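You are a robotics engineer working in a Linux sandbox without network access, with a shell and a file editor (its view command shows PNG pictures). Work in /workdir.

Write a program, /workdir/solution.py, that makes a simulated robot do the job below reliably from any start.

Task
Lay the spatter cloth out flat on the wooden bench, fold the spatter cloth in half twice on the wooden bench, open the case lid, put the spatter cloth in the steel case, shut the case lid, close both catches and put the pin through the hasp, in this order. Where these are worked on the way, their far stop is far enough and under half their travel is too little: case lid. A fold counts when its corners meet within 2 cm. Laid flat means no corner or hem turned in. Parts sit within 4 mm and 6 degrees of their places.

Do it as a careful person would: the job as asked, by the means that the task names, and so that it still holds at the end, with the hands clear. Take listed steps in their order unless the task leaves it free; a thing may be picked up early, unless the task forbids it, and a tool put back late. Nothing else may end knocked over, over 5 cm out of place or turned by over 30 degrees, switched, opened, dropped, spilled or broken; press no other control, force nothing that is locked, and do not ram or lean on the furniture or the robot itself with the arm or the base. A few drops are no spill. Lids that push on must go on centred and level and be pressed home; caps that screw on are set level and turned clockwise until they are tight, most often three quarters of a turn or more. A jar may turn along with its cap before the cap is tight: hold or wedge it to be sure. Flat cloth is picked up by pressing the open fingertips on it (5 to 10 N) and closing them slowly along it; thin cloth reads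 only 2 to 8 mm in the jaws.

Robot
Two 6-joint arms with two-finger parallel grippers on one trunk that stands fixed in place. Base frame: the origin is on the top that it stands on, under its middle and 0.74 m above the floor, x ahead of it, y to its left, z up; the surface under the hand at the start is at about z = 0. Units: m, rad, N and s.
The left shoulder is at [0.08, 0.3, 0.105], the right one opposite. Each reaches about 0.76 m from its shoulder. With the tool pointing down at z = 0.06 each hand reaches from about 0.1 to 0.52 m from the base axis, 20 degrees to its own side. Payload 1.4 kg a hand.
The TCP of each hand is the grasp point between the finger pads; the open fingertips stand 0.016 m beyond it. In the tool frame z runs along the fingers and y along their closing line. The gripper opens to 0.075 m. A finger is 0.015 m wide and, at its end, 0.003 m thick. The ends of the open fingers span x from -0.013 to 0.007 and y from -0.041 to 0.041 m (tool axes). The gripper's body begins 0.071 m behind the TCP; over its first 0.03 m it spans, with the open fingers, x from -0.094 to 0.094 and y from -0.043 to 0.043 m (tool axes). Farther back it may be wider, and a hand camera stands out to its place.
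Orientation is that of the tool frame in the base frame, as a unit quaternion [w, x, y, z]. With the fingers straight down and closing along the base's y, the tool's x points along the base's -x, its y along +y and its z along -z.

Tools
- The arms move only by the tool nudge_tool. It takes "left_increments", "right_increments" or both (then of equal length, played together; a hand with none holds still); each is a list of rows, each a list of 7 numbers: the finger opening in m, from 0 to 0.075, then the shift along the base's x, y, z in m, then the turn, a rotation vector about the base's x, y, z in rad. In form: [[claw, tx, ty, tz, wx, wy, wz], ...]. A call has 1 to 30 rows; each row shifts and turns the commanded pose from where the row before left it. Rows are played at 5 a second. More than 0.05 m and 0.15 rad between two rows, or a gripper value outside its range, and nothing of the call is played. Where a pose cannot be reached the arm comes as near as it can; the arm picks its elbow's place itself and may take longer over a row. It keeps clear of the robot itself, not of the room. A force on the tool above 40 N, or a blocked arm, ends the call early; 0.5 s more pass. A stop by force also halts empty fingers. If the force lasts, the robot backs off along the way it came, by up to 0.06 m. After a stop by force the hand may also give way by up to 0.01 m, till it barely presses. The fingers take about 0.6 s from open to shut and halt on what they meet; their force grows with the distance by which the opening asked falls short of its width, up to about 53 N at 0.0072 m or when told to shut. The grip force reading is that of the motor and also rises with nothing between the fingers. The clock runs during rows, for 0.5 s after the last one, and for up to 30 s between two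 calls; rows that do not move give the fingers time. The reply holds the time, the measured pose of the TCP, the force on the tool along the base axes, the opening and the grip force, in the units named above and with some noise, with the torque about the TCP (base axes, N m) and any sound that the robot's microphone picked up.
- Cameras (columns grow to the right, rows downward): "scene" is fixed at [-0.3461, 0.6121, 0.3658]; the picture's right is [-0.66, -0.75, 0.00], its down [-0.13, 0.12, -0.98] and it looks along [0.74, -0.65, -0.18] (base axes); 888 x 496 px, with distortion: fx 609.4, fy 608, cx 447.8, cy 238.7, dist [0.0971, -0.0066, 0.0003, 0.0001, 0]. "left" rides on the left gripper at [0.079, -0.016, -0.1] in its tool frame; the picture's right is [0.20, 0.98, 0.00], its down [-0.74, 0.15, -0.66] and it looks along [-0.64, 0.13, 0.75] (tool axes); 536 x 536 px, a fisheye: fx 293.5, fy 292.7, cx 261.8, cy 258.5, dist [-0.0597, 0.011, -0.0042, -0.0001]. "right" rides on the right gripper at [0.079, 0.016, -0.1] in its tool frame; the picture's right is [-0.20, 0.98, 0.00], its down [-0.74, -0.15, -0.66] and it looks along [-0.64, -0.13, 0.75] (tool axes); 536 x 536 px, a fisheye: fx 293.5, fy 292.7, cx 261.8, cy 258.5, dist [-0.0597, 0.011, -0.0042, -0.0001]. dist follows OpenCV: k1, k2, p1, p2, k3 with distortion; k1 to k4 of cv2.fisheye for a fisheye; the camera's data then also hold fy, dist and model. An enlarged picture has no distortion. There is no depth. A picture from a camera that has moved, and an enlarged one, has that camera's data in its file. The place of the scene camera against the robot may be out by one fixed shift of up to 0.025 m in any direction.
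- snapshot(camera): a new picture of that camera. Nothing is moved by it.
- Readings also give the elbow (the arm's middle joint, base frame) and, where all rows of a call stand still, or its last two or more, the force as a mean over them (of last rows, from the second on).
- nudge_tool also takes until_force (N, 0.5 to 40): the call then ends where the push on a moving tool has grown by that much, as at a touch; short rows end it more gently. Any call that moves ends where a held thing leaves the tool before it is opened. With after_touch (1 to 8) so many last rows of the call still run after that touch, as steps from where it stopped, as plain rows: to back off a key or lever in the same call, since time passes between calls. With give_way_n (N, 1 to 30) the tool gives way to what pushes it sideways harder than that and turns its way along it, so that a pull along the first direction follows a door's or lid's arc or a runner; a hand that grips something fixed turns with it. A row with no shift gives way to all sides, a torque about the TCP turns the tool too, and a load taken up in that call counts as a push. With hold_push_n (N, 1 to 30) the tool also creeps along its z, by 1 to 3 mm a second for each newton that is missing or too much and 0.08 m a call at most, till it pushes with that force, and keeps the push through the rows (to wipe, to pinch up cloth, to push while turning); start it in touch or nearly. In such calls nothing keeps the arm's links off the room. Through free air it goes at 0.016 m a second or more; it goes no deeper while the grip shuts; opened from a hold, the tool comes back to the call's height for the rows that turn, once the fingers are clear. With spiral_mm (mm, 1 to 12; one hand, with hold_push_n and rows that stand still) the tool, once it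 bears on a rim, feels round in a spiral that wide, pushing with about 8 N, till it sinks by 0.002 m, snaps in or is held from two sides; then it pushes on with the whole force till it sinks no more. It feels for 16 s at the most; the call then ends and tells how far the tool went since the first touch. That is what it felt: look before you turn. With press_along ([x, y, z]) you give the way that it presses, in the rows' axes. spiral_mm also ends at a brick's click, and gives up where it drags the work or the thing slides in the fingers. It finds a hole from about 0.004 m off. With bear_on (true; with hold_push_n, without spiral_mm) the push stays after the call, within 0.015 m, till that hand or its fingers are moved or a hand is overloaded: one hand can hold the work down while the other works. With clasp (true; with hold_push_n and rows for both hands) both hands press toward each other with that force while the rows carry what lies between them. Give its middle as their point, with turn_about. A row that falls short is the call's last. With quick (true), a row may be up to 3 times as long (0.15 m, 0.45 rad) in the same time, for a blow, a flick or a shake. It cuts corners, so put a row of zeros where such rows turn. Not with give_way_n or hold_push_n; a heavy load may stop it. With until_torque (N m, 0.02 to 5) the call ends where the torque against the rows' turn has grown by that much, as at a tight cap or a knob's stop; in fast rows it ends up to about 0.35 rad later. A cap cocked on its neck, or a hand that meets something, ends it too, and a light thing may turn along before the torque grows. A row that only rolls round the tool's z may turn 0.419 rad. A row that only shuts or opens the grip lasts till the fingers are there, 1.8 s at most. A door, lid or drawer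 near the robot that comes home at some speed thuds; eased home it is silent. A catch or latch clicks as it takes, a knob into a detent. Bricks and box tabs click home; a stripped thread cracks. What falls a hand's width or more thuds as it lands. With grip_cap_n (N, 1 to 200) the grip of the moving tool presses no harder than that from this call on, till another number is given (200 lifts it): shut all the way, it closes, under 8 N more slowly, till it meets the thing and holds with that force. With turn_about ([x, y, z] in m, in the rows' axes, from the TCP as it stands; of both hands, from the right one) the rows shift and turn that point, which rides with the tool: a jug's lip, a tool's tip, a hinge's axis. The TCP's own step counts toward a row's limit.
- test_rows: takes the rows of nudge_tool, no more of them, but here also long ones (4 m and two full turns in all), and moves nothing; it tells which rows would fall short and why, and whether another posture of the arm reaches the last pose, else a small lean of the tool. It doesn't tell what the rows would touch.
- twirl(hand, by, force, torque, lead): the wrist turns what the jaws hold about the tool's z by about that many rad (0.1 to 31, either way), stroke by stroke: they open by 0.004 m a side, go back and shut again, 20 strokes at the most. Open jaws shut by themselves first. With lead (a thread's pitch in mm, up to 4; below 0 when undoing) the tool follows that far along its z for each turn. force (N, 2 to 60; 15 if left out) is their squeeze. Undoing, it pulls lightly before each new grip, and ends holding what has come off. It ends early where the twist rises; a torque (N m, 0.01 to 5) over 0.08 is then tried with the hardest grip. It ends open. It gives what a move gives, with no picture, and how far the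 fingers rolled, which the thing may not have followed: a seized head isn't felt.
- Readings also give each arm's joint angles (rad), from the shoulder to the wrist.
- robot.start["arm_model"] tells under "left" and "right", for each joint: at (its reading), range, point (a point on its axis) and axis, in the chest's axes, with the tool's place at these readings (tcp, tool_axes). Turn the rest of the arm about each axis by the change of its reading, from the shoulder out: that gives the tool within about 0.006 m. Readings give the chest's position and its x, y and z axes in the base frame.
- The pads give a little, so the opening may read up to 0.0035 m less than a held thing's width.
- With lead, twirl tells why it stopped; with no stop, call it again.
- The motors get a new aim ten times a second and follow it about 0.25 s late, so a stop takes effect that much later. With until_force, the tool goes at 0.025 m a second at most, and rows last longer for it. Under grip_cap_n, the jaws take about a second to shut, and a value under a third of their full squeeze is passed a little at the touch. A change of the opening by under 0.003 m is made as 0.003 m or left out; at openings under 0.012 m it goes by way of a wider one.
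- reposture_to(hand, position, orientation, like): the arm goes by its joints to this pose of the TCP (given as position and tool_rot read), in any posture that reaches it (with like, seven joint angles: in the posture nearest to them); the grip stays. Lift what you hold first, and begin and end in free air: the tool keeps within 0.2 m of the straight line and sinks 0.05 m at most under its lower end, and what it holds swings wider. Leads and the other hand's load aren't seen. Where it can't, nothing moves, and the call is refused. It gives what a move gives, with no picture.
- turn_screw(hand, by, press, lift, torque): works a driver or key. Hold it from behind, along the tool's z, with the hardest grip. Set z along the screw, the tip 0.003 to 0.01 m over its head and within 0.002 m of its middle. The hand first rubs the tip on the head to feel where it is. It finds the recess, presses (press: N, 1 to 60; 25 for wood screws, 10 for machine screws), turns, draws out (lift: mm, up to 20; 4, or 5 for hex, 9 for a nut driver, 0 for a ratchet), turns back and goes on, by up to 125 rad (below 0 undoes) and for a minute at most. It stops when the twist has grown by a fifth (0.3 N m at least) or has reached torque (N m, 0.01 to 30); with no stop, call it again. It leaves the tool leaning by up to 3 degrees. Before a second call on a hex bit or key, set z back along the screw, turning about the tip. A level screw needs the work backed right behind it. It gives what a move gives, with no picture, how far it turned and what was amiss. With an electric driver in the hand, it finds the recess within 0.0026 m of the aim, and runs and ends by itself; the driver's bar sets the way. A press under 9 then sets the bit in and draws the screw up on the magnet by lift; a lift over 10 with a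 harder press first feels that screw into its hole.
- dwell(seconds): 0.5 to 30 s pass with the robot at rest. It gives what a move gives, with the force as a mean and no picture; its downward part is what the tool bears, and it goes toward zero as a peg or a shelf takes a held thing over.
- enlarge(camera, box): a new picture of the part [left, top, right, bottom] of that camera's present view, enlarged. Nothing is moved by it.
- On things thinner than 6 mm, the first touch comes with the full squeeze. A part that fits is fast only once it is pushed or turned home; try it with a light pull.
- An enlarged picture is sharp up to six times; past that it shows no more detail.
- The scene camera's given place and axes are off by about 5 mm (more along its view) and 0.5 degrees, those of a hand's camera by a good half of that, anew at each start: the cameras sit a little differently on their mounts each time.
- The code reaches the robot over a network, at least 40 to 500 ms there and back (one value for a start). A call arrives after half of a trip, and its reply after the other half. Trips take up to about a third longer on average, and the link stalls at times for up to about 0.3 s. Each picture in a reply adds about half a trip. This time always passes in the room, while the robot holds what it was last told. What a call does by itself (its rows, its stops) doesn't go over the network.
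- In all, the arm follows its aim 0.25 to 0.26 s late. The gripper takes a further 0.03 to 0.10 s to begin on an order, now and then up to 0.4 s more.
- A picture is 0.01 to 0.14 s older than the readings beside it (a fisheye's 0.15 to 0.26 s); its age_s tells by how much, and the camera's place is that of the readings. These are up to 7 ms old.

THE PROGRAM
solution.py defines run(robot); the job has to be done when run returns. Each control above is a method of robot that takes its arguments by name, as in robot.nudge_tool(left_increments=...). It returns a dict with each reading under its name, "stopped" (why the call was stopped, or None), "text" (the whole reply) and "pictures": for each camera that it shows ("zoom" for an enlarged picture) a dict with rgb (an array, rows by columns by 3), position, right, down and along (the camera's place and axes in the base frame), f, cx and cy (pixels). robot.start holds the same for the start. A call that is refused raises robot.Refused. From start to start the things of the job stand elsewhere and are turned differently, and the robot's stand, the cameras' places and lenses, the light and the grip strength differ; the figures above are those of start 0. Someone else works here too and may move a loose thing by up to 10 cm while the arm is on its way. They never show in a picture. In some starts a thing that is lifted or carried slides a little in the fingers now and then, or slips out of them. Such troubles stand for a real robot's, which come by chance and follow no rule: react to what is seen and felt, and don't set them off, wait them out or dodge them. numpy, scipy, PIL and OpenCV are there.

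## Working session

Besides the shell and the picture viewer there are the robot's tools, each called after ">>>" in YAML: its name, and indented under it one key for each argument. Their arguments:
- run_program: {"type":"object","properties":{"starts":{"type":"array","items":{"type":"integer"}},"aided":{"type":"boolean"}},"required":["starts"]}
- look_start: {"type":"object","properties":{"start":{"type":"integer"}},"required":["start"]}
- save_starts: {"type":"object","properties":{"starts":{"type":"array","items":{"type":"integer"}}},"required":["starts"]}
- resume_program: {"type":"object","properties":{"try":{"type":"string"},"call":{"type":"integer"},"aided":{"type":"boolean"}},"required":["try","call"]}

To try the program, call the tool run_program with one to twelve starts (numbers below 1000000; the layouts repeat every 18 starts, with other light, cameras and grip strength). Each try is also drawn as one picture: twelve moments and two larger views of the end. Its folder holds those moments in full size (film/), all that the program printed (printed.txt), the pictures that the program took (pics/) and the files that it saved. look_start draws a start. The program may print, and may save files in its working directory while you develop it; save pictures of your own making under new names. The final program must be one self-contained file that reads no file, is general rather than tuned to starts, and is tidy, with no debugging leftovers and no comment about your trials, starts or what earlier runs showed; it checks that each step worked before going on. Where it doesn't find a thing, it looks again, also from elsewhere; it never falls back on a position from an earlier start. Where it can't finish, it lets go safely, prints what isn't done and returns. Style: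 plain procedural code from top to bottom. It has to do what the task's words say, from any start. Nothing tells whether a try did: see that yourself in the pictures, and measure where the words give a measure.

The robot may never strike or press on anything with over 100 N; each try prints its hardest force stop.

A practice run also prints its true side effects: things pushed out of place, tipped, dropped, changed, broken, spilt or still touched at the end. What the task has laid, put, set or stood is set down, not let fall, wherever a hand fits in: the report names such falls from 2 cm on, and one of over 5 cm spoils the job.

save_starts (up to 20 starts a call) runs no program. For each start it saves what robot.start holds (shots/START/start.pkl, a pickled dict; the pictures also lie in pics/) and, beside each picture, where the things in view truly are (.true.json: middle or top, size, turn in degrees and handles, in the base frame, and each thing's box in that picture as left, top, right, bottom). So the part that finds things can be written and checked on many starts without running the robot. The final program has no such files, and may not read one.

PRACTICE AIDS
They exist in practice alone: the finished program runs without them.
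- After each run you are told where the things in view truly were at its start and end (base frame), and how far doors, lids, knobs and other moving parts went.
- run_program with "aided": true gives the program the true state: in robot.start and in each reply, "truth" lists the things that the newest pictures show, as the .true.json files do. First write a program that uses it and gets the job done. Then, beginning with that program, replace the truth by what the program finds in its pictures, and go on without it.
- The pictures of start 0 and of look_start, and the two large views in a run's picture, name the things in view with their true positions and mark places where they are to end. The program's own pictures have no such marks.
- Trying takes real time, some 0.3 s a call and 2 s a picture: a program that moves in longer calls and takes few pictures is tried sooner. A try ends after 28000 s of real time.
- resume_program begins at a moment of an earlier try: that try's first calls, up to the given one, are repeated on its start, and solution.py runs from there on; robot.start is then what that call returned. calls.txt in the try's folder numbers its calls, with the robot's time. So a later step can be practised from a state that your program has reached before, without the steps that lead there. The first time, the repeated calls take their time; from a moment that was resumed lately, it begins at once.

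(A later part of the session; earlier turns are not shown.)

>>> run_program:
  starts: [198,199,201,202,204,205,206,207,210,211,214,215]
  aided: true

```text
start 198: the program ran to its end; ended at 283 s after 168 calls; force stops 0; side effects: none; picture: runs/050_start198/film.png
truly, at the start (base frame, m): spatter cloth middle [0.361, -0.178, 0.016], its own corners [[0.397, -0.097, 0.001], [0.461, -0.24, 0.001], [0.394, -0.152, 0.048], [0.254, -0.112, 0.001]], 30% lying open; wooden bench top [0.295, 0.2, 0.0], turned 90.0 degrees; case lid middle [0.37, 0.088, 0.054], turned to -0.0 degrees (shut 0.0, open 102.0); steel case top [0.37, 0.095, 0.004], turned 0.0 degrees; locking pin middle [0.114, 0.11, 0.008], turned 70.0 degrees; bracket rib middle [0.435, 0.34, 0.041], turned -90.0 degrees; clamp nut middle [0.345, 0.332, 0.022], turned -90.0 degrees; clamp strap middle [0.375, 0.39, 0.025], turned -90.0 degrees; clamp nut middle [0.27, 0.332, 0.022], turned -90.0 degrees; clamp strap middle [0.375, 0.446, 0.025], turned -90.0 degrees; box leaflet middle [0.589, -0.31, 0.133], turned -90.0 degrees; heel pin middle [0.26, 0.39, 0.025], turned -90.0 degrees; stop pin middle [0.2, 0.334, 0.035], turned -90.0 degrees; heel pin middle [0.26, 0.446, 0.025], turned -90.0 degrees; tee weld sample middle [0.295, -0.465, 0.022], turned -90.0 degrees; steel case middle [0.356, 0.083, 0.025], turned 0.0 degrees
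truly, at the end (base frame, m): spatter cloth middle [0.316, -0.23, 0.002], its own corners [[0.382, -0.079, 0.001], [0.385, -0.077, 0.003], [0.391, -0.384, 0.002], [0.391, -0.378, 0.001]], 53% lying open; case lid middle [0.37, 0.088, 0.054], turned to -0.0 degrees (shut 0.0, open 102.0); locking pin middle [0.114, 0.11, 0.008], turned 70.0 degrees; stop pin middle [0.2, 0.334, 0.035], turned -90.0 degrees; clamp nut middle [0.27, 0.332, 0.022], turned -90.0 degrees; heel pin middle [0.26, 0.39, 0.025], turned -90.0 degrees; stop pin middle [0.2, 0.39, 0.035], turned -90.0 degrees; clamp nut middle [0.345, 0.332, 0.022], turned -90.0 degrees; near case catch middle [0.3, -0.053, 0.03], turned to 50.0 degrees (shut 0.0, open 50.0); heel pin middle [0.26, 0.446, 0.025], turned -90.0 degrees; stop pin middle [0.2, 0.446, 0.035], turned -90.0 degrees; clamp strap middle [0.375, 0.39, 0.025], turned -90.0 degrees; bracket rib middle [0.435, 0.34, 0.041], turned -90.0 degrees; clamp strap middle [0.375, 0.446, 0.025], turned -90.0 degrees; far case catch middle [0.44, -0.053, 0.03], turned to 50.0 degrees (shut 0.0, open 50.0); butt weld sample middle [0.21, -0.439, 0.018], turned -90.0 degrees
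truly, parts that move: case lid turns from 0 (shut) to 102 (open) degrees: -0 at the start, -0 to -0 on the way, -0 at the end; near case catch turns from 0 (shut) to 50 (open) degrees: 50 at the start, 50 to 50 on the way, 50 at the end; far case catch turns from 0 (shut) to 50 (open) degrees: 50 at the start, 50 to 50 on the way, 50 at the end

start 199: the program ran to its end; ended at 327 s after 160 calls; force stops 0; side effects: none; picture: runs/050_start199/film.png
truly, at the start (base frame, m): spatter cloth middle [0.239, -0.253, 0.018], its own corners [[0.292, -0.187, 0.001], [0.304, -0.342, 0.001], [0.251, -0.241, 0.054], [0.171, -0.159, 0.001]], 29% lying open; wooden bench top [0.245, 0.2, 0.0], turned 90.0 degrees; case lid middle [0.32, 0.088, 0.054], turned to -0.0 degrees (shut 0.0, open 102.0); steel case top [0.32, 0.095, 0.004], turned 0.0 degrees; locking pin middle [0.138, 0.087, 0.008], turned -28.0 degrees; bracket rib middle [0.385, 0.34, 0.041], turned -90.0 degrees; box leaflet middle [0.539, -0.31, 0.133], turned -90.0 degrees; clamp nut middle [0.295, 0.332, 0.022], turned -90.0 degrees; clamp strap middle [0.325, 0.39, 0.025], turned -90.0 degrees; clamp strap middle [0.325, 0.446, 0.025], turned -90.0 degrees; clamp nut middle [0.22, 0.332, 0.022], turned -90.0 degrees; heel pin middle [0.21, 0.39, 0.025], turned -90.0 degrees; steel case middle [0.306, 0.083, 0.025], turned 0.0 degrees; tee weld sample middle [0.245, -0.465, 0.022], turned -90.0 degrees; heel pin middle [0.21, 0.446, 0.025], turned -90.0 degrees; far case catch middle [0.39, -0.053, 0.03], turned to 50.0 degrees (shut 0.0, open 50.0)
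truly, at the end (base frame, m): spatter cloth middle [0.291, -0.24, 0.002], its own corners [[0.365, -0.088, 0.001], [0.366, -0.09, 0.002], [0.358, -0.398, 0.001], [0.36, -0.389, 0.001]], 52% lying open; case lid middle [0.32, 0.088, 0.054], turned to -0.0 degrees (shut 0.0, open 102.0); locking pin middle [0.138, 0.087, 0.008], turned -28.0 degrees; clamp nut middle [0.295, 0.332, 0.022], turned -90.0 degrees; clamp nut middle [0.22, 0.332, 0.022], turned -90.0 degrees; heel pin middle [0.21, 0.39, 0.025], turned -90.0 degrees; stop pin middle [0.15, 0.334, 0.035], turned -90.0 degrees; clamp strap middle [0.325, 0.39, 0.025], turned -90.0 degrees; bracket rib middle [0.385, 0.34, 0.041], turned -90.0 degrees; clamp strap middle [0.325, 0.446, 0.025], turned -90.0 degrees; near case catch middle [0.25, -0.053, 0.03], turned to 50.0 degrees (shut 0.0, open 50.0); butt weld sample middle [0.16, -0.439, 0.018], turned -90.0 degrees; far case catch middle [0.39, -0.053, 0.03], turned to 50.0 degrees (shut 0.0, open 50.0); tee weld sample middle [0.245, -0.465, 0.022], turned -90.0 degrees; steel case middle [0.306, 0.083, 0.025], turned 0.0 degrees; box leaflet middle [0.539, -0.31, 0.133], turned -90.0 degrees
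truly, parts that move: case lid turns from 0 (shut) to 102 (open) degrees: -0 at the start, -0 to -0 on the way, -0 at the end; far case catch turns from 0 (shut) to 50 (open) degrees: 50 at the start, 50 to 50 on the way, 50 at the end; near case catch turns from 0 (shut) to 50 (open) degrees: 50 at the start, 50 to 50 on the way, 50 at the end

start 201: the program ran to its end; ended at 397 s after 229 calls; force stops 0; side effects: none; picture: runs/050_start201/film.png
truly, at the start (base frame, m): spatter cloth middle [0.31, -0.273, 0.018], its own corners [[0.346, -0.193, 0.001], [0.409, -0.331, 0.001], [0.328, -0.26, 0.047], [0.194, -0.226, 0.001]], 29% lying open; wooden bench top [0.295, 0.15, 0.0], turned 90.0 degrees; case lid middle [0.37, 0.038, 0.054], turned to -0.0 degrees (shut 0.0, open 102.0); steel case top [0.37, 0.045, 0.004], turned 0.0 degrees; locking pin middle [0.133, 0.003, 0.008], turned -171.0 degrees; bracket rib middle [0.435, 0.29, 0.041], turned -90.0 degrees; clamp strap middle [0.375, 0.34, 0.025], turned -90.0 degrees; clamp nut middle [0.345, 0.282, 0.022], turned -90.0 degrees; clamp strap middle [0.375, 0.396, 0.025], turned -90.0 degrees; clamp nut middle [0.27, 0.282, 0.022], turned -90.0 degrees; heel pin middle [0.26, 0.34, 0.025], turned -90.0 degrees; heel pin middle [0.26, 0.396, 0.025], turned -90.0 degrees; box leaflet middle [0.589, -0.36, 0.133], turned -90.0 degrees; stop pin middle [0.2, 0.284, 0.035], turned -90.0 degrees; stop pin middle [0.2, 0.34, 0.035], turned -90.0 degrees; far case catch middle [0.44, -0.103, 0.03], turned to 50.0 degrees (shut 0.0, open 50.0)
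truly, at the end (base frame, m): spatter cloth middle [0.31, -0.286, 0.003], its own corners [[0.383, -0.135, 0.001], [0.387, -0.134, 0.003], [0.38, -0.442, 0.002], [0.373, -0.435, 0.001]], 51% lying open; case lid middle [0.37, 0.038, 0.054], turned to -0.0 degrees (shut 0.0, open 102.0); steel case top [0.37, 0.045, 0.004], turned 0.0 degrees; locking pin middle [0.133, 0.003, 0.008], turned -171.0 degrees; heel pin middle [0.26, 0.34, 0.025], turned -90.0 degrees; stop pin middle [0.2, 0.34, 0.035], turned -90.0 degrees; stop pin middle [0.2, 0.284, 0.035], turned -90.0 degrees; clamp nut middle [0.27, 0.282, 0.022], turned -90.0 degrees; heel pin middle [0.26, 0.396, 0.025], turned -90.0 degrees; stop pin middle [0.2, 0.396, 0.035], turned -90.0 degrees; near case catch middle [0.3, -0.103, 0.03], turned to 50.0 degrees (shut 0.0, open 50.0); clamp nut middle [0.345, 0.282, 0.022], turned -90.0 degrees; clamp strap middle [0.375, 0.34, 0.025], turned -90.0 degrees; clamp strap middle [0.375, 0.396, 0.025], turned -90.0 degrees; bracket rib middle [0.435, 0.29, 0.041], turned -90.0 degrees; far case catch middle [0.44, -0.103, 0.03], turned to 50.0 degrees (shut 0.0, open 50.0)
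truly, parts that move: case lid turns from 0 (shut) to 102 (open) degrees: -0 at the start, -0 to -0 on the way, -0 at the end; far case catch turns from 0 (shut) to 50 (open) degrees: 50 at the start, 50 to 50 on the way, 50 at the end; near case catch turns from 0 (shut) to 50 (open) degrees: 50 at the start, 50 to 50 on the way, 50 at the end

start 202: the program ran to its end; ended at 476 s after 286 calls; force stops 0; side effects: none; picture: runs/050_start202/film.png
truly, at the start (base frame, m): spatter cloth middle [0.399, -0.202, 0.018], its own corners [[0.433, -0.127, 0.005], [0.494, -0.268, 0.001], [0.456, -0.222, 0.032], [0.278, -0.161, 0.001]], 29% lying open; wooden bench top [0.345, 0.2, 0.0], turned 90.0 degrees; case lid middle [0.42, 0.088, 0.054], turned to -0.0 degrees (shut 0.0, open 102.0); steel case top [0.42, 0.095, 0.004], turned 0.0 degrees; locking pin middle [0.189, 0.137, 0.008], turned 63.0 degrees; clamp nut middle [0.395, 0.332, 0.022], turned -90.0 degrees; bracket rib middle [0.485, 0.34, 0.041], turned -90.0 degrees; clamp nut middle [0.32, 0.332, 0.022], turned -90.0 degrees; clamp strap middle [0.425, 0.39, 0.025], turned -90.0 degrees; heel pin middle [0.31, 0.39, 0.025], turned -90.0 degrees; stop pin middle [0.25, 0.334, 0.035], turned -90.0 degrees; clamp strap middle [0.425, 0.446, 0.025], turned -90.0 degrees; stop pin middle [0.25, 0.39, 0.035], turned -90.0 degrees; heel pin middle [0.31, 0.446, 0.025], turned -90.0 degrees; tee weld sample middle [0.345, -0.465, 0.022], turned -90.0 degrees; butt weld sample middle [0.26, -0.439, 0.018], turned -90.0 degrees
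truly, at the end (base frame, m): spatter cloth middle [0.257, -0.211, 0.009], its own corners [[0.181, -0.085, 0.001], [0.404, -0.09, 0.001], [0.277, -0.172, 0.016], [0.159, -0.367, 0.001]], 63% lying open; case lid middle [0.42, 0.088, 0.054], turned to -0.0 degrees (shut 0.0, open 102.0); locking pin middle [0.189, 0.137, 0.008], turned 63.0 degrees; butt weld sample middle [0.26, -0.439, 0.018], turned -90.0 degrees; stop pin middle [0.25, 0.334, 0.035], turned -90.0 degrees; clamp nut middle [0.32, 0.332, 0.022], turned -90.0 degrees; heel pin middle [0.31, 0.39, 0.025], turned -90.0 degrees; lap weld sample middle [0.26, -0.502, 0.018], turned -90.0 degrees; heel pin middle [0.31, 0.446, 0.025], turned -90.0 degrees; clamp nut middle [0.395, 0.332, 0.022], turned -90.0 degrees; tee weld sample middle [0.345, -0.465, 0.022], turned -90.0 degrees; clamp strap middle [0.425, 0.39, 0.025], turned -90.0 degrees; pipe weld sample middle [0.26, -0.568, 0.022], turned -90.0 degrees; clamp strap middle [0.425, 0.446, 0.025], turned -90.0 degrees; bracket rib middle [0.485, 0.34, 0.041], turned -90.0 degrees; corner weld sample middle [0.345, -0.545, 0.022], turned -90.0 degrees
truly, parts that move: case lid turns from 0 (shut) to 102 (open) degrees: -0 at the start, -0 to -0 on the way, -0 at the end; near case catch turns from 0 (shut) to 50 (open) degrees: 50 at the start, 50 to 50 on the way, 50 at the end; far case catch turns from 0 (shut) to 50 (open) degrees: 50 at the start, 50 to 50 on the way, 50 at the end
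 > LIMIT and not getattr(D, 'over', 0): D.over = 1; raise RuntimeError('time')
                                                                           ^^^^^^^^^^^^^^^^^^^^^^^^^^
RuntimeError: time

start 204: the program ran to its end; ended at 264 s after 167 calls; force stops 0; side effects: none; picture: runs/050_start204/film.png
truly, at the start (base frame, m): spatter cloth middle [0.368, -0.192, 0.018], its own corners [[0.412, -0.129, 0.001], [0.441, -0.28, 0.001], [0.406, -0.24, 0.039], [0.276, -0.101, 0.001]], 29% lying open; wooden bench top [0.345, 0.2, 0.0], turned 90.0 degrees; case lid middle [0.42, 0.088, 0.054], turned to -0.0 degrees (shut 0.0, open 102.0); steel case top [0.42, 0.095, 0.004], turned 0.0 degrees; locking pin middle [0.229, 0.214, 0.008], turned 146.0 degrees; clamp nut middle [0.395, 0.332, 0.022], turned -90.0 degrees; bracket rib middle [0.485, 0.34, 0.041], turned -90.0 degrees; clamp nut middle [0.32, 0.332, 0.022], turned -90.0 degrees; clamp strap middle [0.425, 0.39, 0.025], turned -90.0 degrees; heel pin middle [0.31, 0.39, 0.025], turned -90.0 degrees; stop pin middle [0.25, 0.334, 0.035], turned -90.0 degrees; clamp strap middle [0.425, 0.446, 0.025], turned -90.0 degrees; stop pin middle [0.25, 0.39, 0.035], turned -90.0 degrees; heel pin middle [0.31, 0.446, 0.025], turned -90.0 degrees; tee weld sample middle [0.345, -0.465, 0.022], turned -90.0 degrees; stop pin middle [0.25, 0.446, 0.035], turned -90.0 degrees
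truly, at the end (base frame, m): spatter cloth middle [0.311, -0.234, 0.002], its own corners [[0.381, -0.084, 0.001], [0.385, -0.082, 0.003], [0.383, -0.388, 0.008], [0.377, -0.382, 0.006]], 51% lying open; wooden bench top [0.345, 0.2, 0.0], turned 90.0 degrees; case lid middle [0.42, 0.088, 0.054], turned to -0.0 degrees (shut 0.0, open 102.0); locking pin middle [0.229, 0.214, 0.008], turned 146.0 degrees; stop pin middle [0.25, 0.334, 0.035], turned -90.0 degrees; stop pin middle [0.25, 0.39, 0.035], turned -90.0 degrees; clamp nut middle [0.32, 0.332, 0.022], turned -90.0 degrees; heel pin middle [0.31, 0.39, 0.025], turned -90.0 degrees; butt weld sample middle [0.26, -0.439, 0.018], turned -90.0 degrees; stop pin middle [0.25, 0.446, 0.035], turned -90.0 degrees; clamp nut middle [0.395, 0.332, 0.022], turned -90.0 degrees; heel pin middle [0.31, 0.446, 0.025], turned -90.0 degrees; lap weld sample middle [0.26, -0.502, 0.018], turned -90.0 degrees; tee weld sample middle [0.345, -0.465, 0.022], turned -90.0 degrees; clamp strap middle [0.425, 0.39, 0.025], turned -90.0 degrees; clamp strap middle [0.425, 0.446, 0.025], turned -90.0 degrees
truly, parts that move: case lid turns from 0 (shut) to 102 (open) degrees: -0 at the start, -0 to -0 on the way, -0 at the end; near case catch turns from 0 (shut) to 50 (open) degrees: 50 at the start, 50 to 50 on the way, 50 at the end; far case catch turns from 0 (shut) to 50 (open) degrees: 50 at the start, 50 to 50 on the way, 50 at the end

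start 205: the program ran to its end; ended at 286 s after 179 calls; force stops 0; side effects: none; picture: runs/050_start205/film.png
truly, at the start (base frame, m): spatter cloth middle [0.381, -0.283, 0.021], its own corners [[0.446, -0.232, 0.002], [0.417, -0.383, 0.001], [0.398, -0.347, 0.066], [0.313, -0.163, 0.004]], 28% lying open; wooden bench top [0.345, 0.15, 0.0], turned 90.0 degrees; case lid middle [0.42, 0.038, 0.054], turned to -0.0 degrees (shut 0.0, open 102.0); steel case top [0.42, 0.045, 0.004], turned 0.0 degrees; locking pin middle [0.248, 0.154, 0.008], turned 152.0 degrees; clamp nut middle [0.395, 0.282, 0.022], turned -90.0 degrees; clamp strap middle [0.425, 0.34, 0.025], turned -90.0 degrees; bracket rib middle [0.485, 0.29, 0.041], turned -90.0 degrees; clamp nut middle [0.32, 0.282, 0.022], turned -90.0 degrees; heel pin middle [0.31, 0.34, 0.025], turned -90.0 degrees; clamp strap middle [0.425, 0.396, 0.025], turned -90.0 degrees; heel pin middle [0.31, 0.396, 0.025], turned -90.0 degrees; stop pin middle [0.25, 0.284, 0.035], turned -90.0 degrees; stop pin middle [0.25, 0.34, 0.035], turned -90.0 degrees; stop pin middle [0.25, 0.396, 0.035], turned -90.0 degrees; near case catch middle [0.35, -0.103, 0.03], turned to 50.0 degrees (shut 0.0, open 50.0)
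truly, at the end (base frame, m): spatter cloth middle [0.317, -0.286, 0.002], its own corners [[0.387, -0.132, 0.001], [0.39, -0.134, 0.003], [0.385, -0.439, 0.009], [0.385, -0.435, 0.006]], 50% lying open; wooden bench top [0.345, 0.15, 0.0], turned 90.0 degrees; case lid middle [0.42, 0.038, 0.054], turned to -0.0 degrees (shut 0.0, open 102.0); locking pin middle [0.248, 0.154, 0.008], turned 152.0 degrees; stop pin middle [0.25, 0.284, 0.035], turned -90.0 degrees; clamp nut middle [0.32, 0.282, 0.022], turned -90.0 degrees; butt weld sample middle [0.26, -0.489, 0.018], turned -90.0 degrees; tee weld sample middle [0.345, -0.515, 0.022], turned -90.0 degrees; clamp nut middle [0.395, 0.282, 0.022], turned -90.0 degrees; near case catch middle [0.35, -0.103, 0.03], turned to 50.0 degrees (shut 0.0, open 50.0); bracket rib middle [0.485, 0.29, 0.041], turned -90.0 degrees; corner weld sample middle [0.345, -0.595, 0.022], turned -90.0 degrees; far case catch middle [0.49, -0.103, 0.03], turned to 50.0 degrees (shut 0.0, open 50.0); box leaflet middle [0.639, -0.36, 0.133], turned -90.0 degrees; steel case middle [0.406, 0.033, 0.025], turned 0.0 degrees
truly, parts that move: case lid turns from 0 (shut) to 102 (open) degrees: -0 at the start, -0 to -0 on the way, -0 at the end; near case catch turns from 0 (shut) to 50 (open) degrees: 50 at the start, 50 to 50 on the way, 50 at the end; far case catch turns from 0 (shut) to 50 (open) degrees: 50 at the start, 50 to 50 on the way, 50 at the end

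start 206: the program ran to its end; ended at 335 s after 185 calls; force stops 0; side effects: none; picture: runs/050_start206/film.png
truly, at the start (base frame, m): spatter cloth middle [0.272, -0.174, 0.015], its own corners [[0.309, -0.096, 0.001], [0.373, -0.231, 0.002], [0.261, -0.129, 0.036], [0.171, -0.112, 0.001]], 30% lying open; wooden bench top [0.245, 0.25, 0.0], turned 90.0 degrees; case lid middle [0.32, 0.138, 0.054], turned to -0.0 degrees (shut 0.0, open 102.0); steel case top [0.32, 0.145, 0.004], turned 0.0 degrees; locking pin middle [0.156, 0.009, 0.008], turned -34.0 degrees; bracket rib middle [0.385, 0.39, 0.041], turned -90.0 degrees; box leaflet middle [0.539, -0.26, 0.133], turned -90.0 degrees; clamp nut middle [0.295, 0.382, 0.022], turned -90.0 degrees; clamp strap middle [0.325, 0.44, 0.025], turned -90.0 degrees; steel case middle [0.306, 0.133, 0.025], turned 0.0 degrees; clamp nut middle [0.22, 0.382, 0.022], turned -90.0 degrees; tee weld sample middle [0.245, -0.415, 0.022], turned -90.0 degrees; clamp strap middle [0.325, 0.496, 0.025], turned -90.0 degrees; heel pin middle [0.21, 0.44, 0.025], turned -90.0 degrees; corner weld sample middle [0.245, -0.495, 0.022], turned -90.0 degrees; stop pin middle [0.15, 0.384, 0.035], turned -90.0 degrees
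truly, at the end (base frame, m): spatter cloth middle [0.295, -0.185, 0.003], its own corners [[0.362, -0.033, 0.001], [0.363, -0.03, 0.003], [0.369, -0.336, 0.003], [0.363, -0.334, 0.001]], 50% lying open; wooden bench top [0.245, 0.25, 0.0], turned 90.0 degrees; case lid middle [0.32, 0.138, 0.054], turned to -0.0 degrees (shut 0.0, open 102.0); locking pin middle [0.156, 0.009, 0.008], turned -34.0 degrees; clamp nut middle [0.295, 0.382, 0.022], turned -90.0 degrees; clamp nut middle [0.22, 0.382, 0.022], turned -90.0 degrees; stop pin middle [0.15, 0.384, 0.035], turned -90.0 degrees; bracket rib middle [0.385, 0.39, 0.041], turned -90.0 degrees; heel pin middle [0.21, 0.44, 0.025], turned -90.0 degrees; clamp strap middle [0.325, 0.44, 0.025], turned -90.0 degrees; stop pin middle [0.15, 0.44, 0.035], turned -90.0 degrees; heel pin middle [0.21, 0.496, 0.025], turned -90.0 degrees; clamp strap middle [0.325, 0.496, 0.025], turned -90.0 degrees; butt weld sample middle [0.16, -0.389, 0.018], turned -90.0 degrees; steel case middle [0.306, 0.133, 0.025], turned 0.0 degrees; stop pin middle [0.15, 0.496, 0.035], turned -90.0 degrees
truly, parts that move: case lid turns from 0 (shut) to 102 (open) degrees: -0 at the start, -0 to -0 on the way, -0 at the end; near case catch turns from 0 (shut) to 50 (open) degrees: 50 at the start, 50 to 50 on the way, 50 at the end; far case catch turns from 0 (shut) to 50 (open) degrees: 50 at the start, 50 to 50 on the way, 50 at the end

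start 207: the program ran to its end; ended at 471 s after 255 calls; force stops 0; side effects: none; picture: runs/050_start207/film.png
truly, at the start (base frame, m): spatter cloth middle [0.333, -0.223, 0.017], its own corners [[0.349, -0.159, 0.001], [0.426, -0.289, 0.001], [0.328, -0.169, 0.022], [0.223, -0.171, 0.001]], 27% lying open; wooden bench top [0.295, 0.2, 0.0], turned 90.0 degrees; case lid middle [0.37, 0.088, 0.054], turned to -0.0 degrees (shut 0.0, open 102.0); steel case top [0.37, 0.095, 0.004], turned 0.0 degrees; locking pin middle [0.316, -0.084, 0.008], turned -116.0 degrees; bracket rib middle [0.435, 0.34, 0.041], turned -90.0 degrees; clamp nut middle [0.345, 0.332, 0.022], turned -90.0 degrees; clamp strap middle [0.375, 0.39, 0.025], turned -90.0 degrees; clamp nut middle [0.27, 0.332, 0.022], turned -90.0 degrees; clamp strap middle [0.375, 0.446, 0.025], turned -90.0 degrees; heel pin middle [0.26, 0.39, 0.025], turned -90.0 degrees; box leaflet middle [0.589, -0.31, 0.133], turned -90.0 degrees; heel pin middle [0.26, 0.446, 0.025], turned -90.0 degrees; tee weld sample middle [0.295, -0.465, 0.022], turned -90.0 degrees; steel case middle [0.356, 0.083, 0.025], turned 0.0 degrees; butt weld sample middle [0.21, -0.439, 0.018], turned -90.0 degrees
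truly, at the end (base frame, m): spatter cloth middle [0.254, -0.246, 0.005], its own corners [[0.141, -0.076, 0.001], [0.43, -0.166, 0.001], [0.3, -0.412, 0.001], [0.161, -0.295, 0.001]], 68% lying open; case lid middle [0.37, 0.088, 0.054], turned to -0.0 degrees (shut 0.0, open 102.0); locking pin middle [0.183, 0.069, 0.007], turned 0.0 degrees; butt weld sample middle [0.21, -0.439, 0.018], turned -90.0 degrees; near case catch middle [0.3, -0.051, 0.032], turned to 44.9 degrees (shut 0.0, open 50.0); lap weld sample middle [0.21, -0.502, 0.018], turned -90.0 degrees; tee weld sample middle [0.295, -0.465, 0.022], turned -90.0 degrees; pipe weld sample middle [0.21, -0.568, 0.022], turned -90.0 degrees; corner weld sample middle [0.295, -0.545, 0.022], turned -90.0 degrees; far case catch middle [0.44, -0.053, 0.03], turned to 50.0 degrees (shut 0.0, open 50.0); steel case middle [0.356, 0.083, 0.025], turned 0.0 degrees; box leaflet middle [0.589, -0.31, 0.133], turned -90.0 degrees; stop pin middle [0.2, 0.334, 0.035], turned -90.0 degrees; clamp nut middle [0.27, 0.332, 0.022], turned -90.0 degrees
truly, parts that move: case lid turns from 0 (shut) to 102 (open) degrees: -0 at the start, -0 to -0 on the way, -0 at the end; near case catch turns from 0 (shut) to 50 (open) degrees: 50 at the start, 44.9 to 50 on the way, 44.9 at the end; far case catch turns from 0 (shut) to 50 (open) degrees: 50 at the start, 50 to 50 on the way, 50 at the end
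 > LIMIT and not getattr(D, 'over', 0): D.over = 1; raise RuntimeError('time')
                                                                           ^^^^^^^^^^^^^^^^^^^^^^^^^^
RuntimeError: time

start 210: the program ran to its end; ended at 350 s after 197 calls; force stops 0; side effects: none; picture: runs/050_start210/film.png
truly, at the start (base frame, m): spatter cloth middle [0.366, -0.316, 0.015], its own corners [[0.4, -0.227, 0.001], [0.465, -0.373, 0.002], [0.353, -0.283, 0.035], [0.268, -0.251, 0.001]], 31% lying open; wooden bench top [0.345, 0.15, 0.0], turned 90.0 degrees; case lid middle [0.42, 0.038, 0.054], turned to -0.0 degrees (shut 0.0, open 102.0); steel case top [0.42, 0.045, 0.004], turned 0.0 degrees; locking pin middle [0.244, 0.079, 0.008], turned 52.0 degrees; clamp nut middle [0.395, 0.282, 0.022], turned -90.0 degrees; clamp strap middle [0.425, 0.34, 0.025], turned -90.0 degrees; bracket rib middle [0.485, 0.29, 0.041], turned -90.0 degrees; clamp nut middle [0.32, 0.282, 0.022], turned -90.0 degrees; heel pin middle [0.31, 0.34, 0.025], turned -90.0 degrees; clamp strap middle [0.425, 0.396, 0.025], turned -90.0 degrees; heel pin middle [0.31, 0.396, 0.025], turned -90.0 degrees; stop pin middle [0.25, 0.284, 0.035], turned -90.0 degrees; stop pin middle [0.25, 0.34, 0.035], turned -90.0 degrees; stop pin middle [0.25, 0.396, 0.035], turned -90.0 degrees; near case catch middle [0.35, -0.103, 0.03], turned to 50.0 degrees (shut 0.0, open 50.0)
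truly, at the end (base frame, m): spatter cloth middle [0.315, -0.288, 0.003], its own corners [[0.386, -0.137, 0.001], [0.39, -0.139, 0.003], [0.384, -0.445, 0.005], [0.377, -0.436, 0.004]], 50% lying open; wooden bench top [0.345, 0.15, 0.0], turned 90.0 degrees; case lid middle [0.42, 0.038, 0.054], turned to -0.0 degrees (shut 0.0, open 102.0); steel case top [0.42, 0.045, 0.004], turned 0.0 degrees; locking pin middle [0.244, 0.079, 0.008], turned 52.0 degrees; stop pin middle [0.25, 0.284, 0.035], turned -90.0 degrees; butt weld sample middle [0.26, -0.489, 0.018], turned -90.0 degrees; clamp nut middle [0.32, 0.282, 0.022], turned -90.0 degrees; tee weld sample middle [0.345, -0.515, 0.022], turned -90.0 degrees; lap weld sample middle [0.26, -0.552, 0.018], turned -90.0 degrees; corner weld sample middle [0.345, -0.595, 0.022], turned -90.0 degrees; bracket rib middle [0.485, 0.29, 0.041], turned -90.0 degrees; pipe weld sample middle [0.26, -0.618, 0.022], turned -90.0 degrees; near case catch middle [0.35, -0.103, 0.03], turned to 50.0 degrees (shut 0.0, open 50.0); far case catch middle [0.49, -0.103, 0.03], turned to 50.0 degrees (shut 0.0, open 50.0); steel case middle [0.406, 0.033, 0.025], turned 0.0 degrees
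truly, parts that move: case lid turns from 0 (shut) to 102 (open) degrees: -0 at the start, -0 to -0 on the way, -0 at the end; near case catch turns from 0 (shut) to 50 (open) degrees: 50 at the start, 50 to 50 on the way, 50 at the end; far case catch turns from 0 (shut) to 50 (open) degrees: 50 at the start, 50 to 50 on the way, 50 at the end

start 211: the program ran to its end; ended at 476 s after 270 calls; force stops 0; side effects: spatter cloth is still touched; picture: runs/050_start211/film.png
truly, at the start (base frame, m): spatter cloth middle [0.361, -0.21, 0.019], its own corners [[0.395, -0.155, 0.001], [0.424, -0.295, 0.001], [0.381, -0.17, 0.022], [0.274, -0.135, 0.001]], 24% lying open; wooden bench top [0.295, 0.25, 0.0], turned 90.0 degrees; case lid middle [0.37, 0.138, 0.054], turned to -0.0 degrees (shut 0.0, open 102.0); steel case top [0.37, 0.145, 0.004], turned 0.0 degrees; locking pin middle [0.31, -0.034, 0.008], turned -85.0 degrees; bracket rib middle [0.435, 0.39, 0.041], turned -90.0 degrees; clamp nut middle [0.345, 0.382, 0.022], turned -90.0 degrees; clamp strap middle [0.375, 0.44, 0.025], turned -90.0 degrees; clamp nut middle [0.27, 0.382, 0.022], turned -90.0 degrees; tee weld sample middle [0.295, -0.415, 0.022], turned -90.0 degrees; steel case middle [0.356, 0.133, 0.025], turned 0.0 degrees; box leaflet middle [0.589, -0.26, 0.133], turned -90.0 degrees; heel pin middle [0.26, 0.44, 0.025], turned -90.0 degrees; clamp strap middle [0.375, 0.496, 0.025], turned -90.0 degrees; butt weld sample middle [0.21, -0.389, 0.018], turned -90.0 degrees; stop pin middle [0.2, 0.384, 0.035], turned -90.0 degrees
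truly, at the end (base frame, m): spatter cloth middle [0.306, -0.181, 0.01], its own corners [[0.178, -0.037, 0.038], [0.454, -0.029, 0.001], [0.457, -0.331, 0.001], [0.169, -0.325, 0.037]], 89% lying open; case lid middle [0.37, 0.138, 0.054], turned to -0.0 degrees (shut 0.0, open 102.0); locking pin middle [0.172, 0.073, 0.008], turned 61.0 degrees; butt weld sample middle [0.21, -0.389, 0.018], turned -90.0 degrees; near case catch middle [0.3, 0.006, 0.041], turned to 25.2 degrees (shut 0.0, open 50.0); tee weld sample middle [0.295, -0.415, 0.022], turned -90.0 degrees; far case catch middle [0.44, -0.003, 0.03], turned to 50.0 degrees (shut 0.0, open 50.0); steel case middle [0.356, 0.134, 0.025], turned 0.0 degrees; box leaflet middle [0.589, -0.26, 0.133], turned -90.0 degrees
truly, parts that move: case lid turns from 0 (shut) to 102 (open) degrees: -0 at the start, -0 to -0 on the way, -0 at the end; near case catch turns from 0 (shut) to 50 (open) degrees: 50 at the start, 25.2 to 50 on the way, 25.2 at the end; far case catch turns from 0 (shut) to 50 (open) degrees: 50 at the start, 50 to 50 on the way, 50 at the end
 > LIMIT and not getattr(D, 'over', 0): D.over = 1; raise RuntimeError('time')
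                                                                           ^^^^^^^^^^^^^^^^^^^^^^^^^^
RuntimeError: time

start 214: the program ran to its end; ended at 474 s after 261 calls; force stops 0; side effects: spatter cloth is still touched; picture: runs/050_start214/film.png
truly, at the start (base frame, m): spatter cloth middle [0.264, -0.169, 0.017], its own corners [[0.328, -0.117, 0.001], [0.316, -0.266, 0.001], [0.319, -0.186, 0.047], [0.198, -0.063, 0.001]], 28% lying open; wooden bench top [0.245, 0.25, 0.0], turned 90.0 degrees; case lid middle [0.32, 0.138, 0.054], turned to -0.0 degrees (shut 0.0, open 102.0); steel case top [0.32, 0.145, 0.004], turned 0.0 degrees; locking pin middle [0.174, 0.155, 0.008], turned -119.0 degrees; bracket rib middle [0.385, 0.39, 0.041], turned -90.0 degrees; box leaflet middle [0.539, -0.26, 0.133], turned -90.0 degrees; clamp nut middle [0.295, 0.382, 0.022], turned -90.0 degrees; clamp strap middle [0.325, 0.44, 0.025], turned -90.0 degrees; steel case middle [0.306, 0.133, 0.025], turned 0.0 degrees; clamp nut middle [0.22, 0.382, 0.022], turned -90.0 degrees; tee weld sample middle [0.245, -0.415, 0.022], turned -90.0 degrees; clamp strap middle [0.325, 0.496, 0.025], turned -90.0 degrees; heel pin middle [0.21, 0.44, 0.025], turned -90.0 degrees; corner weld sample middle [0.245, -0.495, 0.022], turned -90.0 degrees; stop pin middle [0.15, 0.384, 0.035], turned -90.0 degrees
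truly, at the end (base frame, m): spatter cloth middle [0.249, -0.2, 0.002], its own corners [[0.115, -0.034, 0.001], [0.415, -0.068, 0.01], [0.38, -0.373, 0.001], [0.154, -0.284, 0.026]], 97% lying open; wooden bench top [0.245, 0.25, 0.0], turned 90.0 degrees; case lid middle [0.32, 0.138, 0.054], turned to -0.0 degrees (shut 0.0, open 102.0); locking pin middle [0.174, 0.155, 0.008], turned -119.0 degrees; butt weld sample middle [0.16, -0.389, 0.018], turned -90.0 degrees; tee weld sample middle [0.245, -0.415, 0.022], turned -90.0 degrees; near case catch middle [0.25, -0.003, 0.03], turned to 50.0 degrees (shut 0.0, open 50.0); lap weld sample middle [0.16, -0.452, 0.018], turned -90.0 degrees; far case catch middle [0.39, -0.003, 0.03], turned to 50.0 degrees (shut 0.0, open 50.0); steel case middle [0.306, 0.133, 0.025], turned 0.0 degrees; box leaflet middle [0.539, -0.26, 0.133], turned -90.0 degrees
truly, parts that move: case lid turns from 0 (shut) to 102 (open) degrees: -0 at the start, -0 to -0 on the way, -0 at the end; near case catch turns from 0 (shut) to 50 (open) degrees: 50 at the start, 50 to 50 on the way, 50 at the end; far case catch turns from 0 (shut) to 50 (open) degrees: 50 at the start, 50 to 50 on the way, 50 at the end
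 > LIMIT and not getattr(D, 'over', 0): D.over = 1; raise RuntimeError('time')
                                                                           ^^^^^^^^^^^^^^^^^^^^^^^^^^
RuntimeError: time

start 215: the program ran to its end; ended at 342 s after 195 calls; force stops 0; side effects: none; picture: runs/050_start215/film.png
truly, at the start (base frame, m): spatter cloth middle [0.3, -0.147, 0.019], its own corners [[0.337, -0.094, 0.001], [0.374, -0.229, 0.001], [0.361, -0.15, 0.062], [0.203, -0.057, 0.001]], 27% lying open; wooden bench top [0.245, 0.3, 0.0], turned 90.0 degrees; case lid middle [0.32, 0.188, 0.054], turned to -0.0 degrees (shut 0.0, open 102.0); steel case top [0.32, 0.195, 0.004], turned 0.0 degrees; locking pin middle [0.078, 0.104, 0.008], turned -110.0 degrees; bracket rib middle [0.385, 0.44, 0.041], turned -90.0 degrees; box leaflet middle [0.539, -0.21, 0.133], turned -90.0 degrees; steel case middle [0.306, 0.183, 0.025], turned 0.0 degrees; clamp nut middle [0.295, 0.432, 0.022], turned -90.0 degrees; tee weld sample middle [0.245, -0.365, 0.022], turned -90.0 degrees; clamp strap middle [0.325, 0.49, 0.025], turned -90.0 degrees; corner weld sample middle [0.245, -0.445, 0.022], turned -90.0 degrees; clamp nut middle [0.22, 0.432, 0.022], turned -90.0 degrees; far case catch middle [0.39, 0.047, 0.03], turned to 50.0 degrees (shut 0.0, open 50.0); butt weld sample middle [0.16, -0.339, 0.018], turned -90.0 degrees; clamp strap middle [0.325, 0.546, 0.025], turned -90.0 degrees
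truly, at the end (base frame, m): spatter cloth middle [0.293, -0.131, 0.003], its own corners [[0.358, 0.022, 0.001], [0.364, 0.022, 0.002], [0.367, -0.284, 0.002], [0.362, -0.281, 0.001]], 53% lying open; case lid middle [0.32, 0.188, 0.054], turned to -0.0 degrees (shut 0.0, open 102.0); locking pin middle [0.078, 0.104, 0.008], turned -110.0 degrees; clamp nut middle [0.295, 0.432, 0.022], turned -90.0 degrees; clamp nut middle [0.22, 0.432, 0.022], turned -90.0 degrees; stop pin middle [0.15, 0.434, 0.035], turned -90.0 degrees; steel case middle [0.306, 0.183, 0.025], turned 0.0 degrees; bracket rib middle [0.385, 0.44, 0.041], turned -90.0 degrees; butt weld sample middle [0.16, -0.339, 0.018], turned -90.0 degrees; heel pin middle [0.21, 0.49, 0.025], turned -90.0 degrees; tee weld sample middle [0.245, -0.365, 0.022], turned -90.0 degrees; clamp strap middle [0.325, 0.49, 0.025], turned -90.0 degrees; stop pin middle [0.15, 0.49, 0.035], turned -90.0 degrees; lap weld sample middle [0.16, -0.402, 0.018], turned -90.0 degrees; heel pin middle [0.21, 0.546, 0.025], turned -90.0 degrees; clamp strap middle [0.325, 0.546, 0.025], turned -90.0 degrees
truly, parts that move: case lid turns from 0 (shut) to 102 (open) degrees: -0 at the start, -0 to -0 on the way, -0 at the end; far case catch turns from 0 (shut) to 50 (open) degrees: 50 at the start, 50 to 50 on the way, 50 at the end; near case catch turns from 0 (shut) to 50 (open) degrees: 50 at the start, 50 to 50 on the way, 50 at the end
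```

```bash
cd /workdir; ls runs | tail -20; wc -l src/*.py; cat /tmp/f3.py | head -60
```

```text
047_start206
047_start207
047_start210
047_start211
047_start214
047_start215
048_start214
049_start204
050_start198
050_start199
050_start201
050_start202
050_start204
050_start205
050_start206
050_start207
050_start210
050_start211
050_start214
050_start215
   171 src/a_geom.py
   119 src/b_calib.py
   379 src/c_move.py
   185 src/d_hold.py
    85 src/dev.py
   234 src/e_see.py
   334 src/f_flat.py
   338 src/g_fold.py
   124 src/h_case.py
   311 src/i_pin.py
    92 src/x17.py
    37 src/x18.py
    37 src/x19.py
    30 src/x20.py
    38 src/x21.py
    85 src/x22.py
    33 src/x23.py
    32 src/x24.py
    15 src/x25.py
    17 src/x26.py
    20 src/x27.py
    13 src/x28.py
    25 src/z_main.py
  2754 total
import re,glob,numpy as np
from scipy.spatial.transform import Rotation as Ro
rows=[]
for d in sorted(glob.glob('/workdir/runs/04[4-7]_start*')):
    L=open(d+'/log.txt').read().split('\n')
    st=[(m[1],np.array(eval(m[4])),i,float(m[3])) for i,m in ((i,re.search(r'\] STATE (\w+) (\S+) (\S+) (\S+) pairs mm (\S+)',l)) for i,l in enumerate(L)) if m]
    ks=[i for i,x in enumerate(st) if x[0]=='fold1' and st[i-1][0]=='draped']
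    for k in ks:
        j=max(i for i in range(k) if st[i][0]=='flat')
        f=st[j][1]; o=np.argsort((np.arctan2(*(f-f.mean(0))[:,1::-1].T)-np.pi/2)%(2*np.pi)); f=1000*f[o]
        dg=np.linalg.norm(f[:2,:2]-f[2:,:2],axis=1)
        h=1000*st[k-2][1][o]; e=1000*st[k][1][o]
        rel=[l for l in L[:st[j][2]] if 'carry right' in l][-2]; rz=re.search(r' z (\S+) y (\S+)',rel)
        tip=[l for l in L[:st[j][2]] if 'let_go/fingers r' in l][-1]; tp=re.search(r'tip (\S+)',tip)[1]
        w=[re.search(r' w (\S+)',l)[1] for l in L[:st[j][2]] if 'draw/settle r' in l or 'draw/carry r' in l][-1]
        rows.append((dg[1],f"{d[14:]:13s} NR=c{o[1]} NL=c{o[0]} diag {dg.round()} z {f[:,2].round()} top {1000*st[j][3]:.0f} hang R {(h[1]-h[2]).round()} L {(h[0]-h[3]).round()} end R {(e[1]-e[2]).round()} L {(e[0]-e[3]).round()} | {rz[1]} {rz[2]} w{w} {'swap' if 'swap' in tip else ''}"))
for r in sorted(rows): print(re.sub(r'\. *(?=[ \]])','',r[1]))
```

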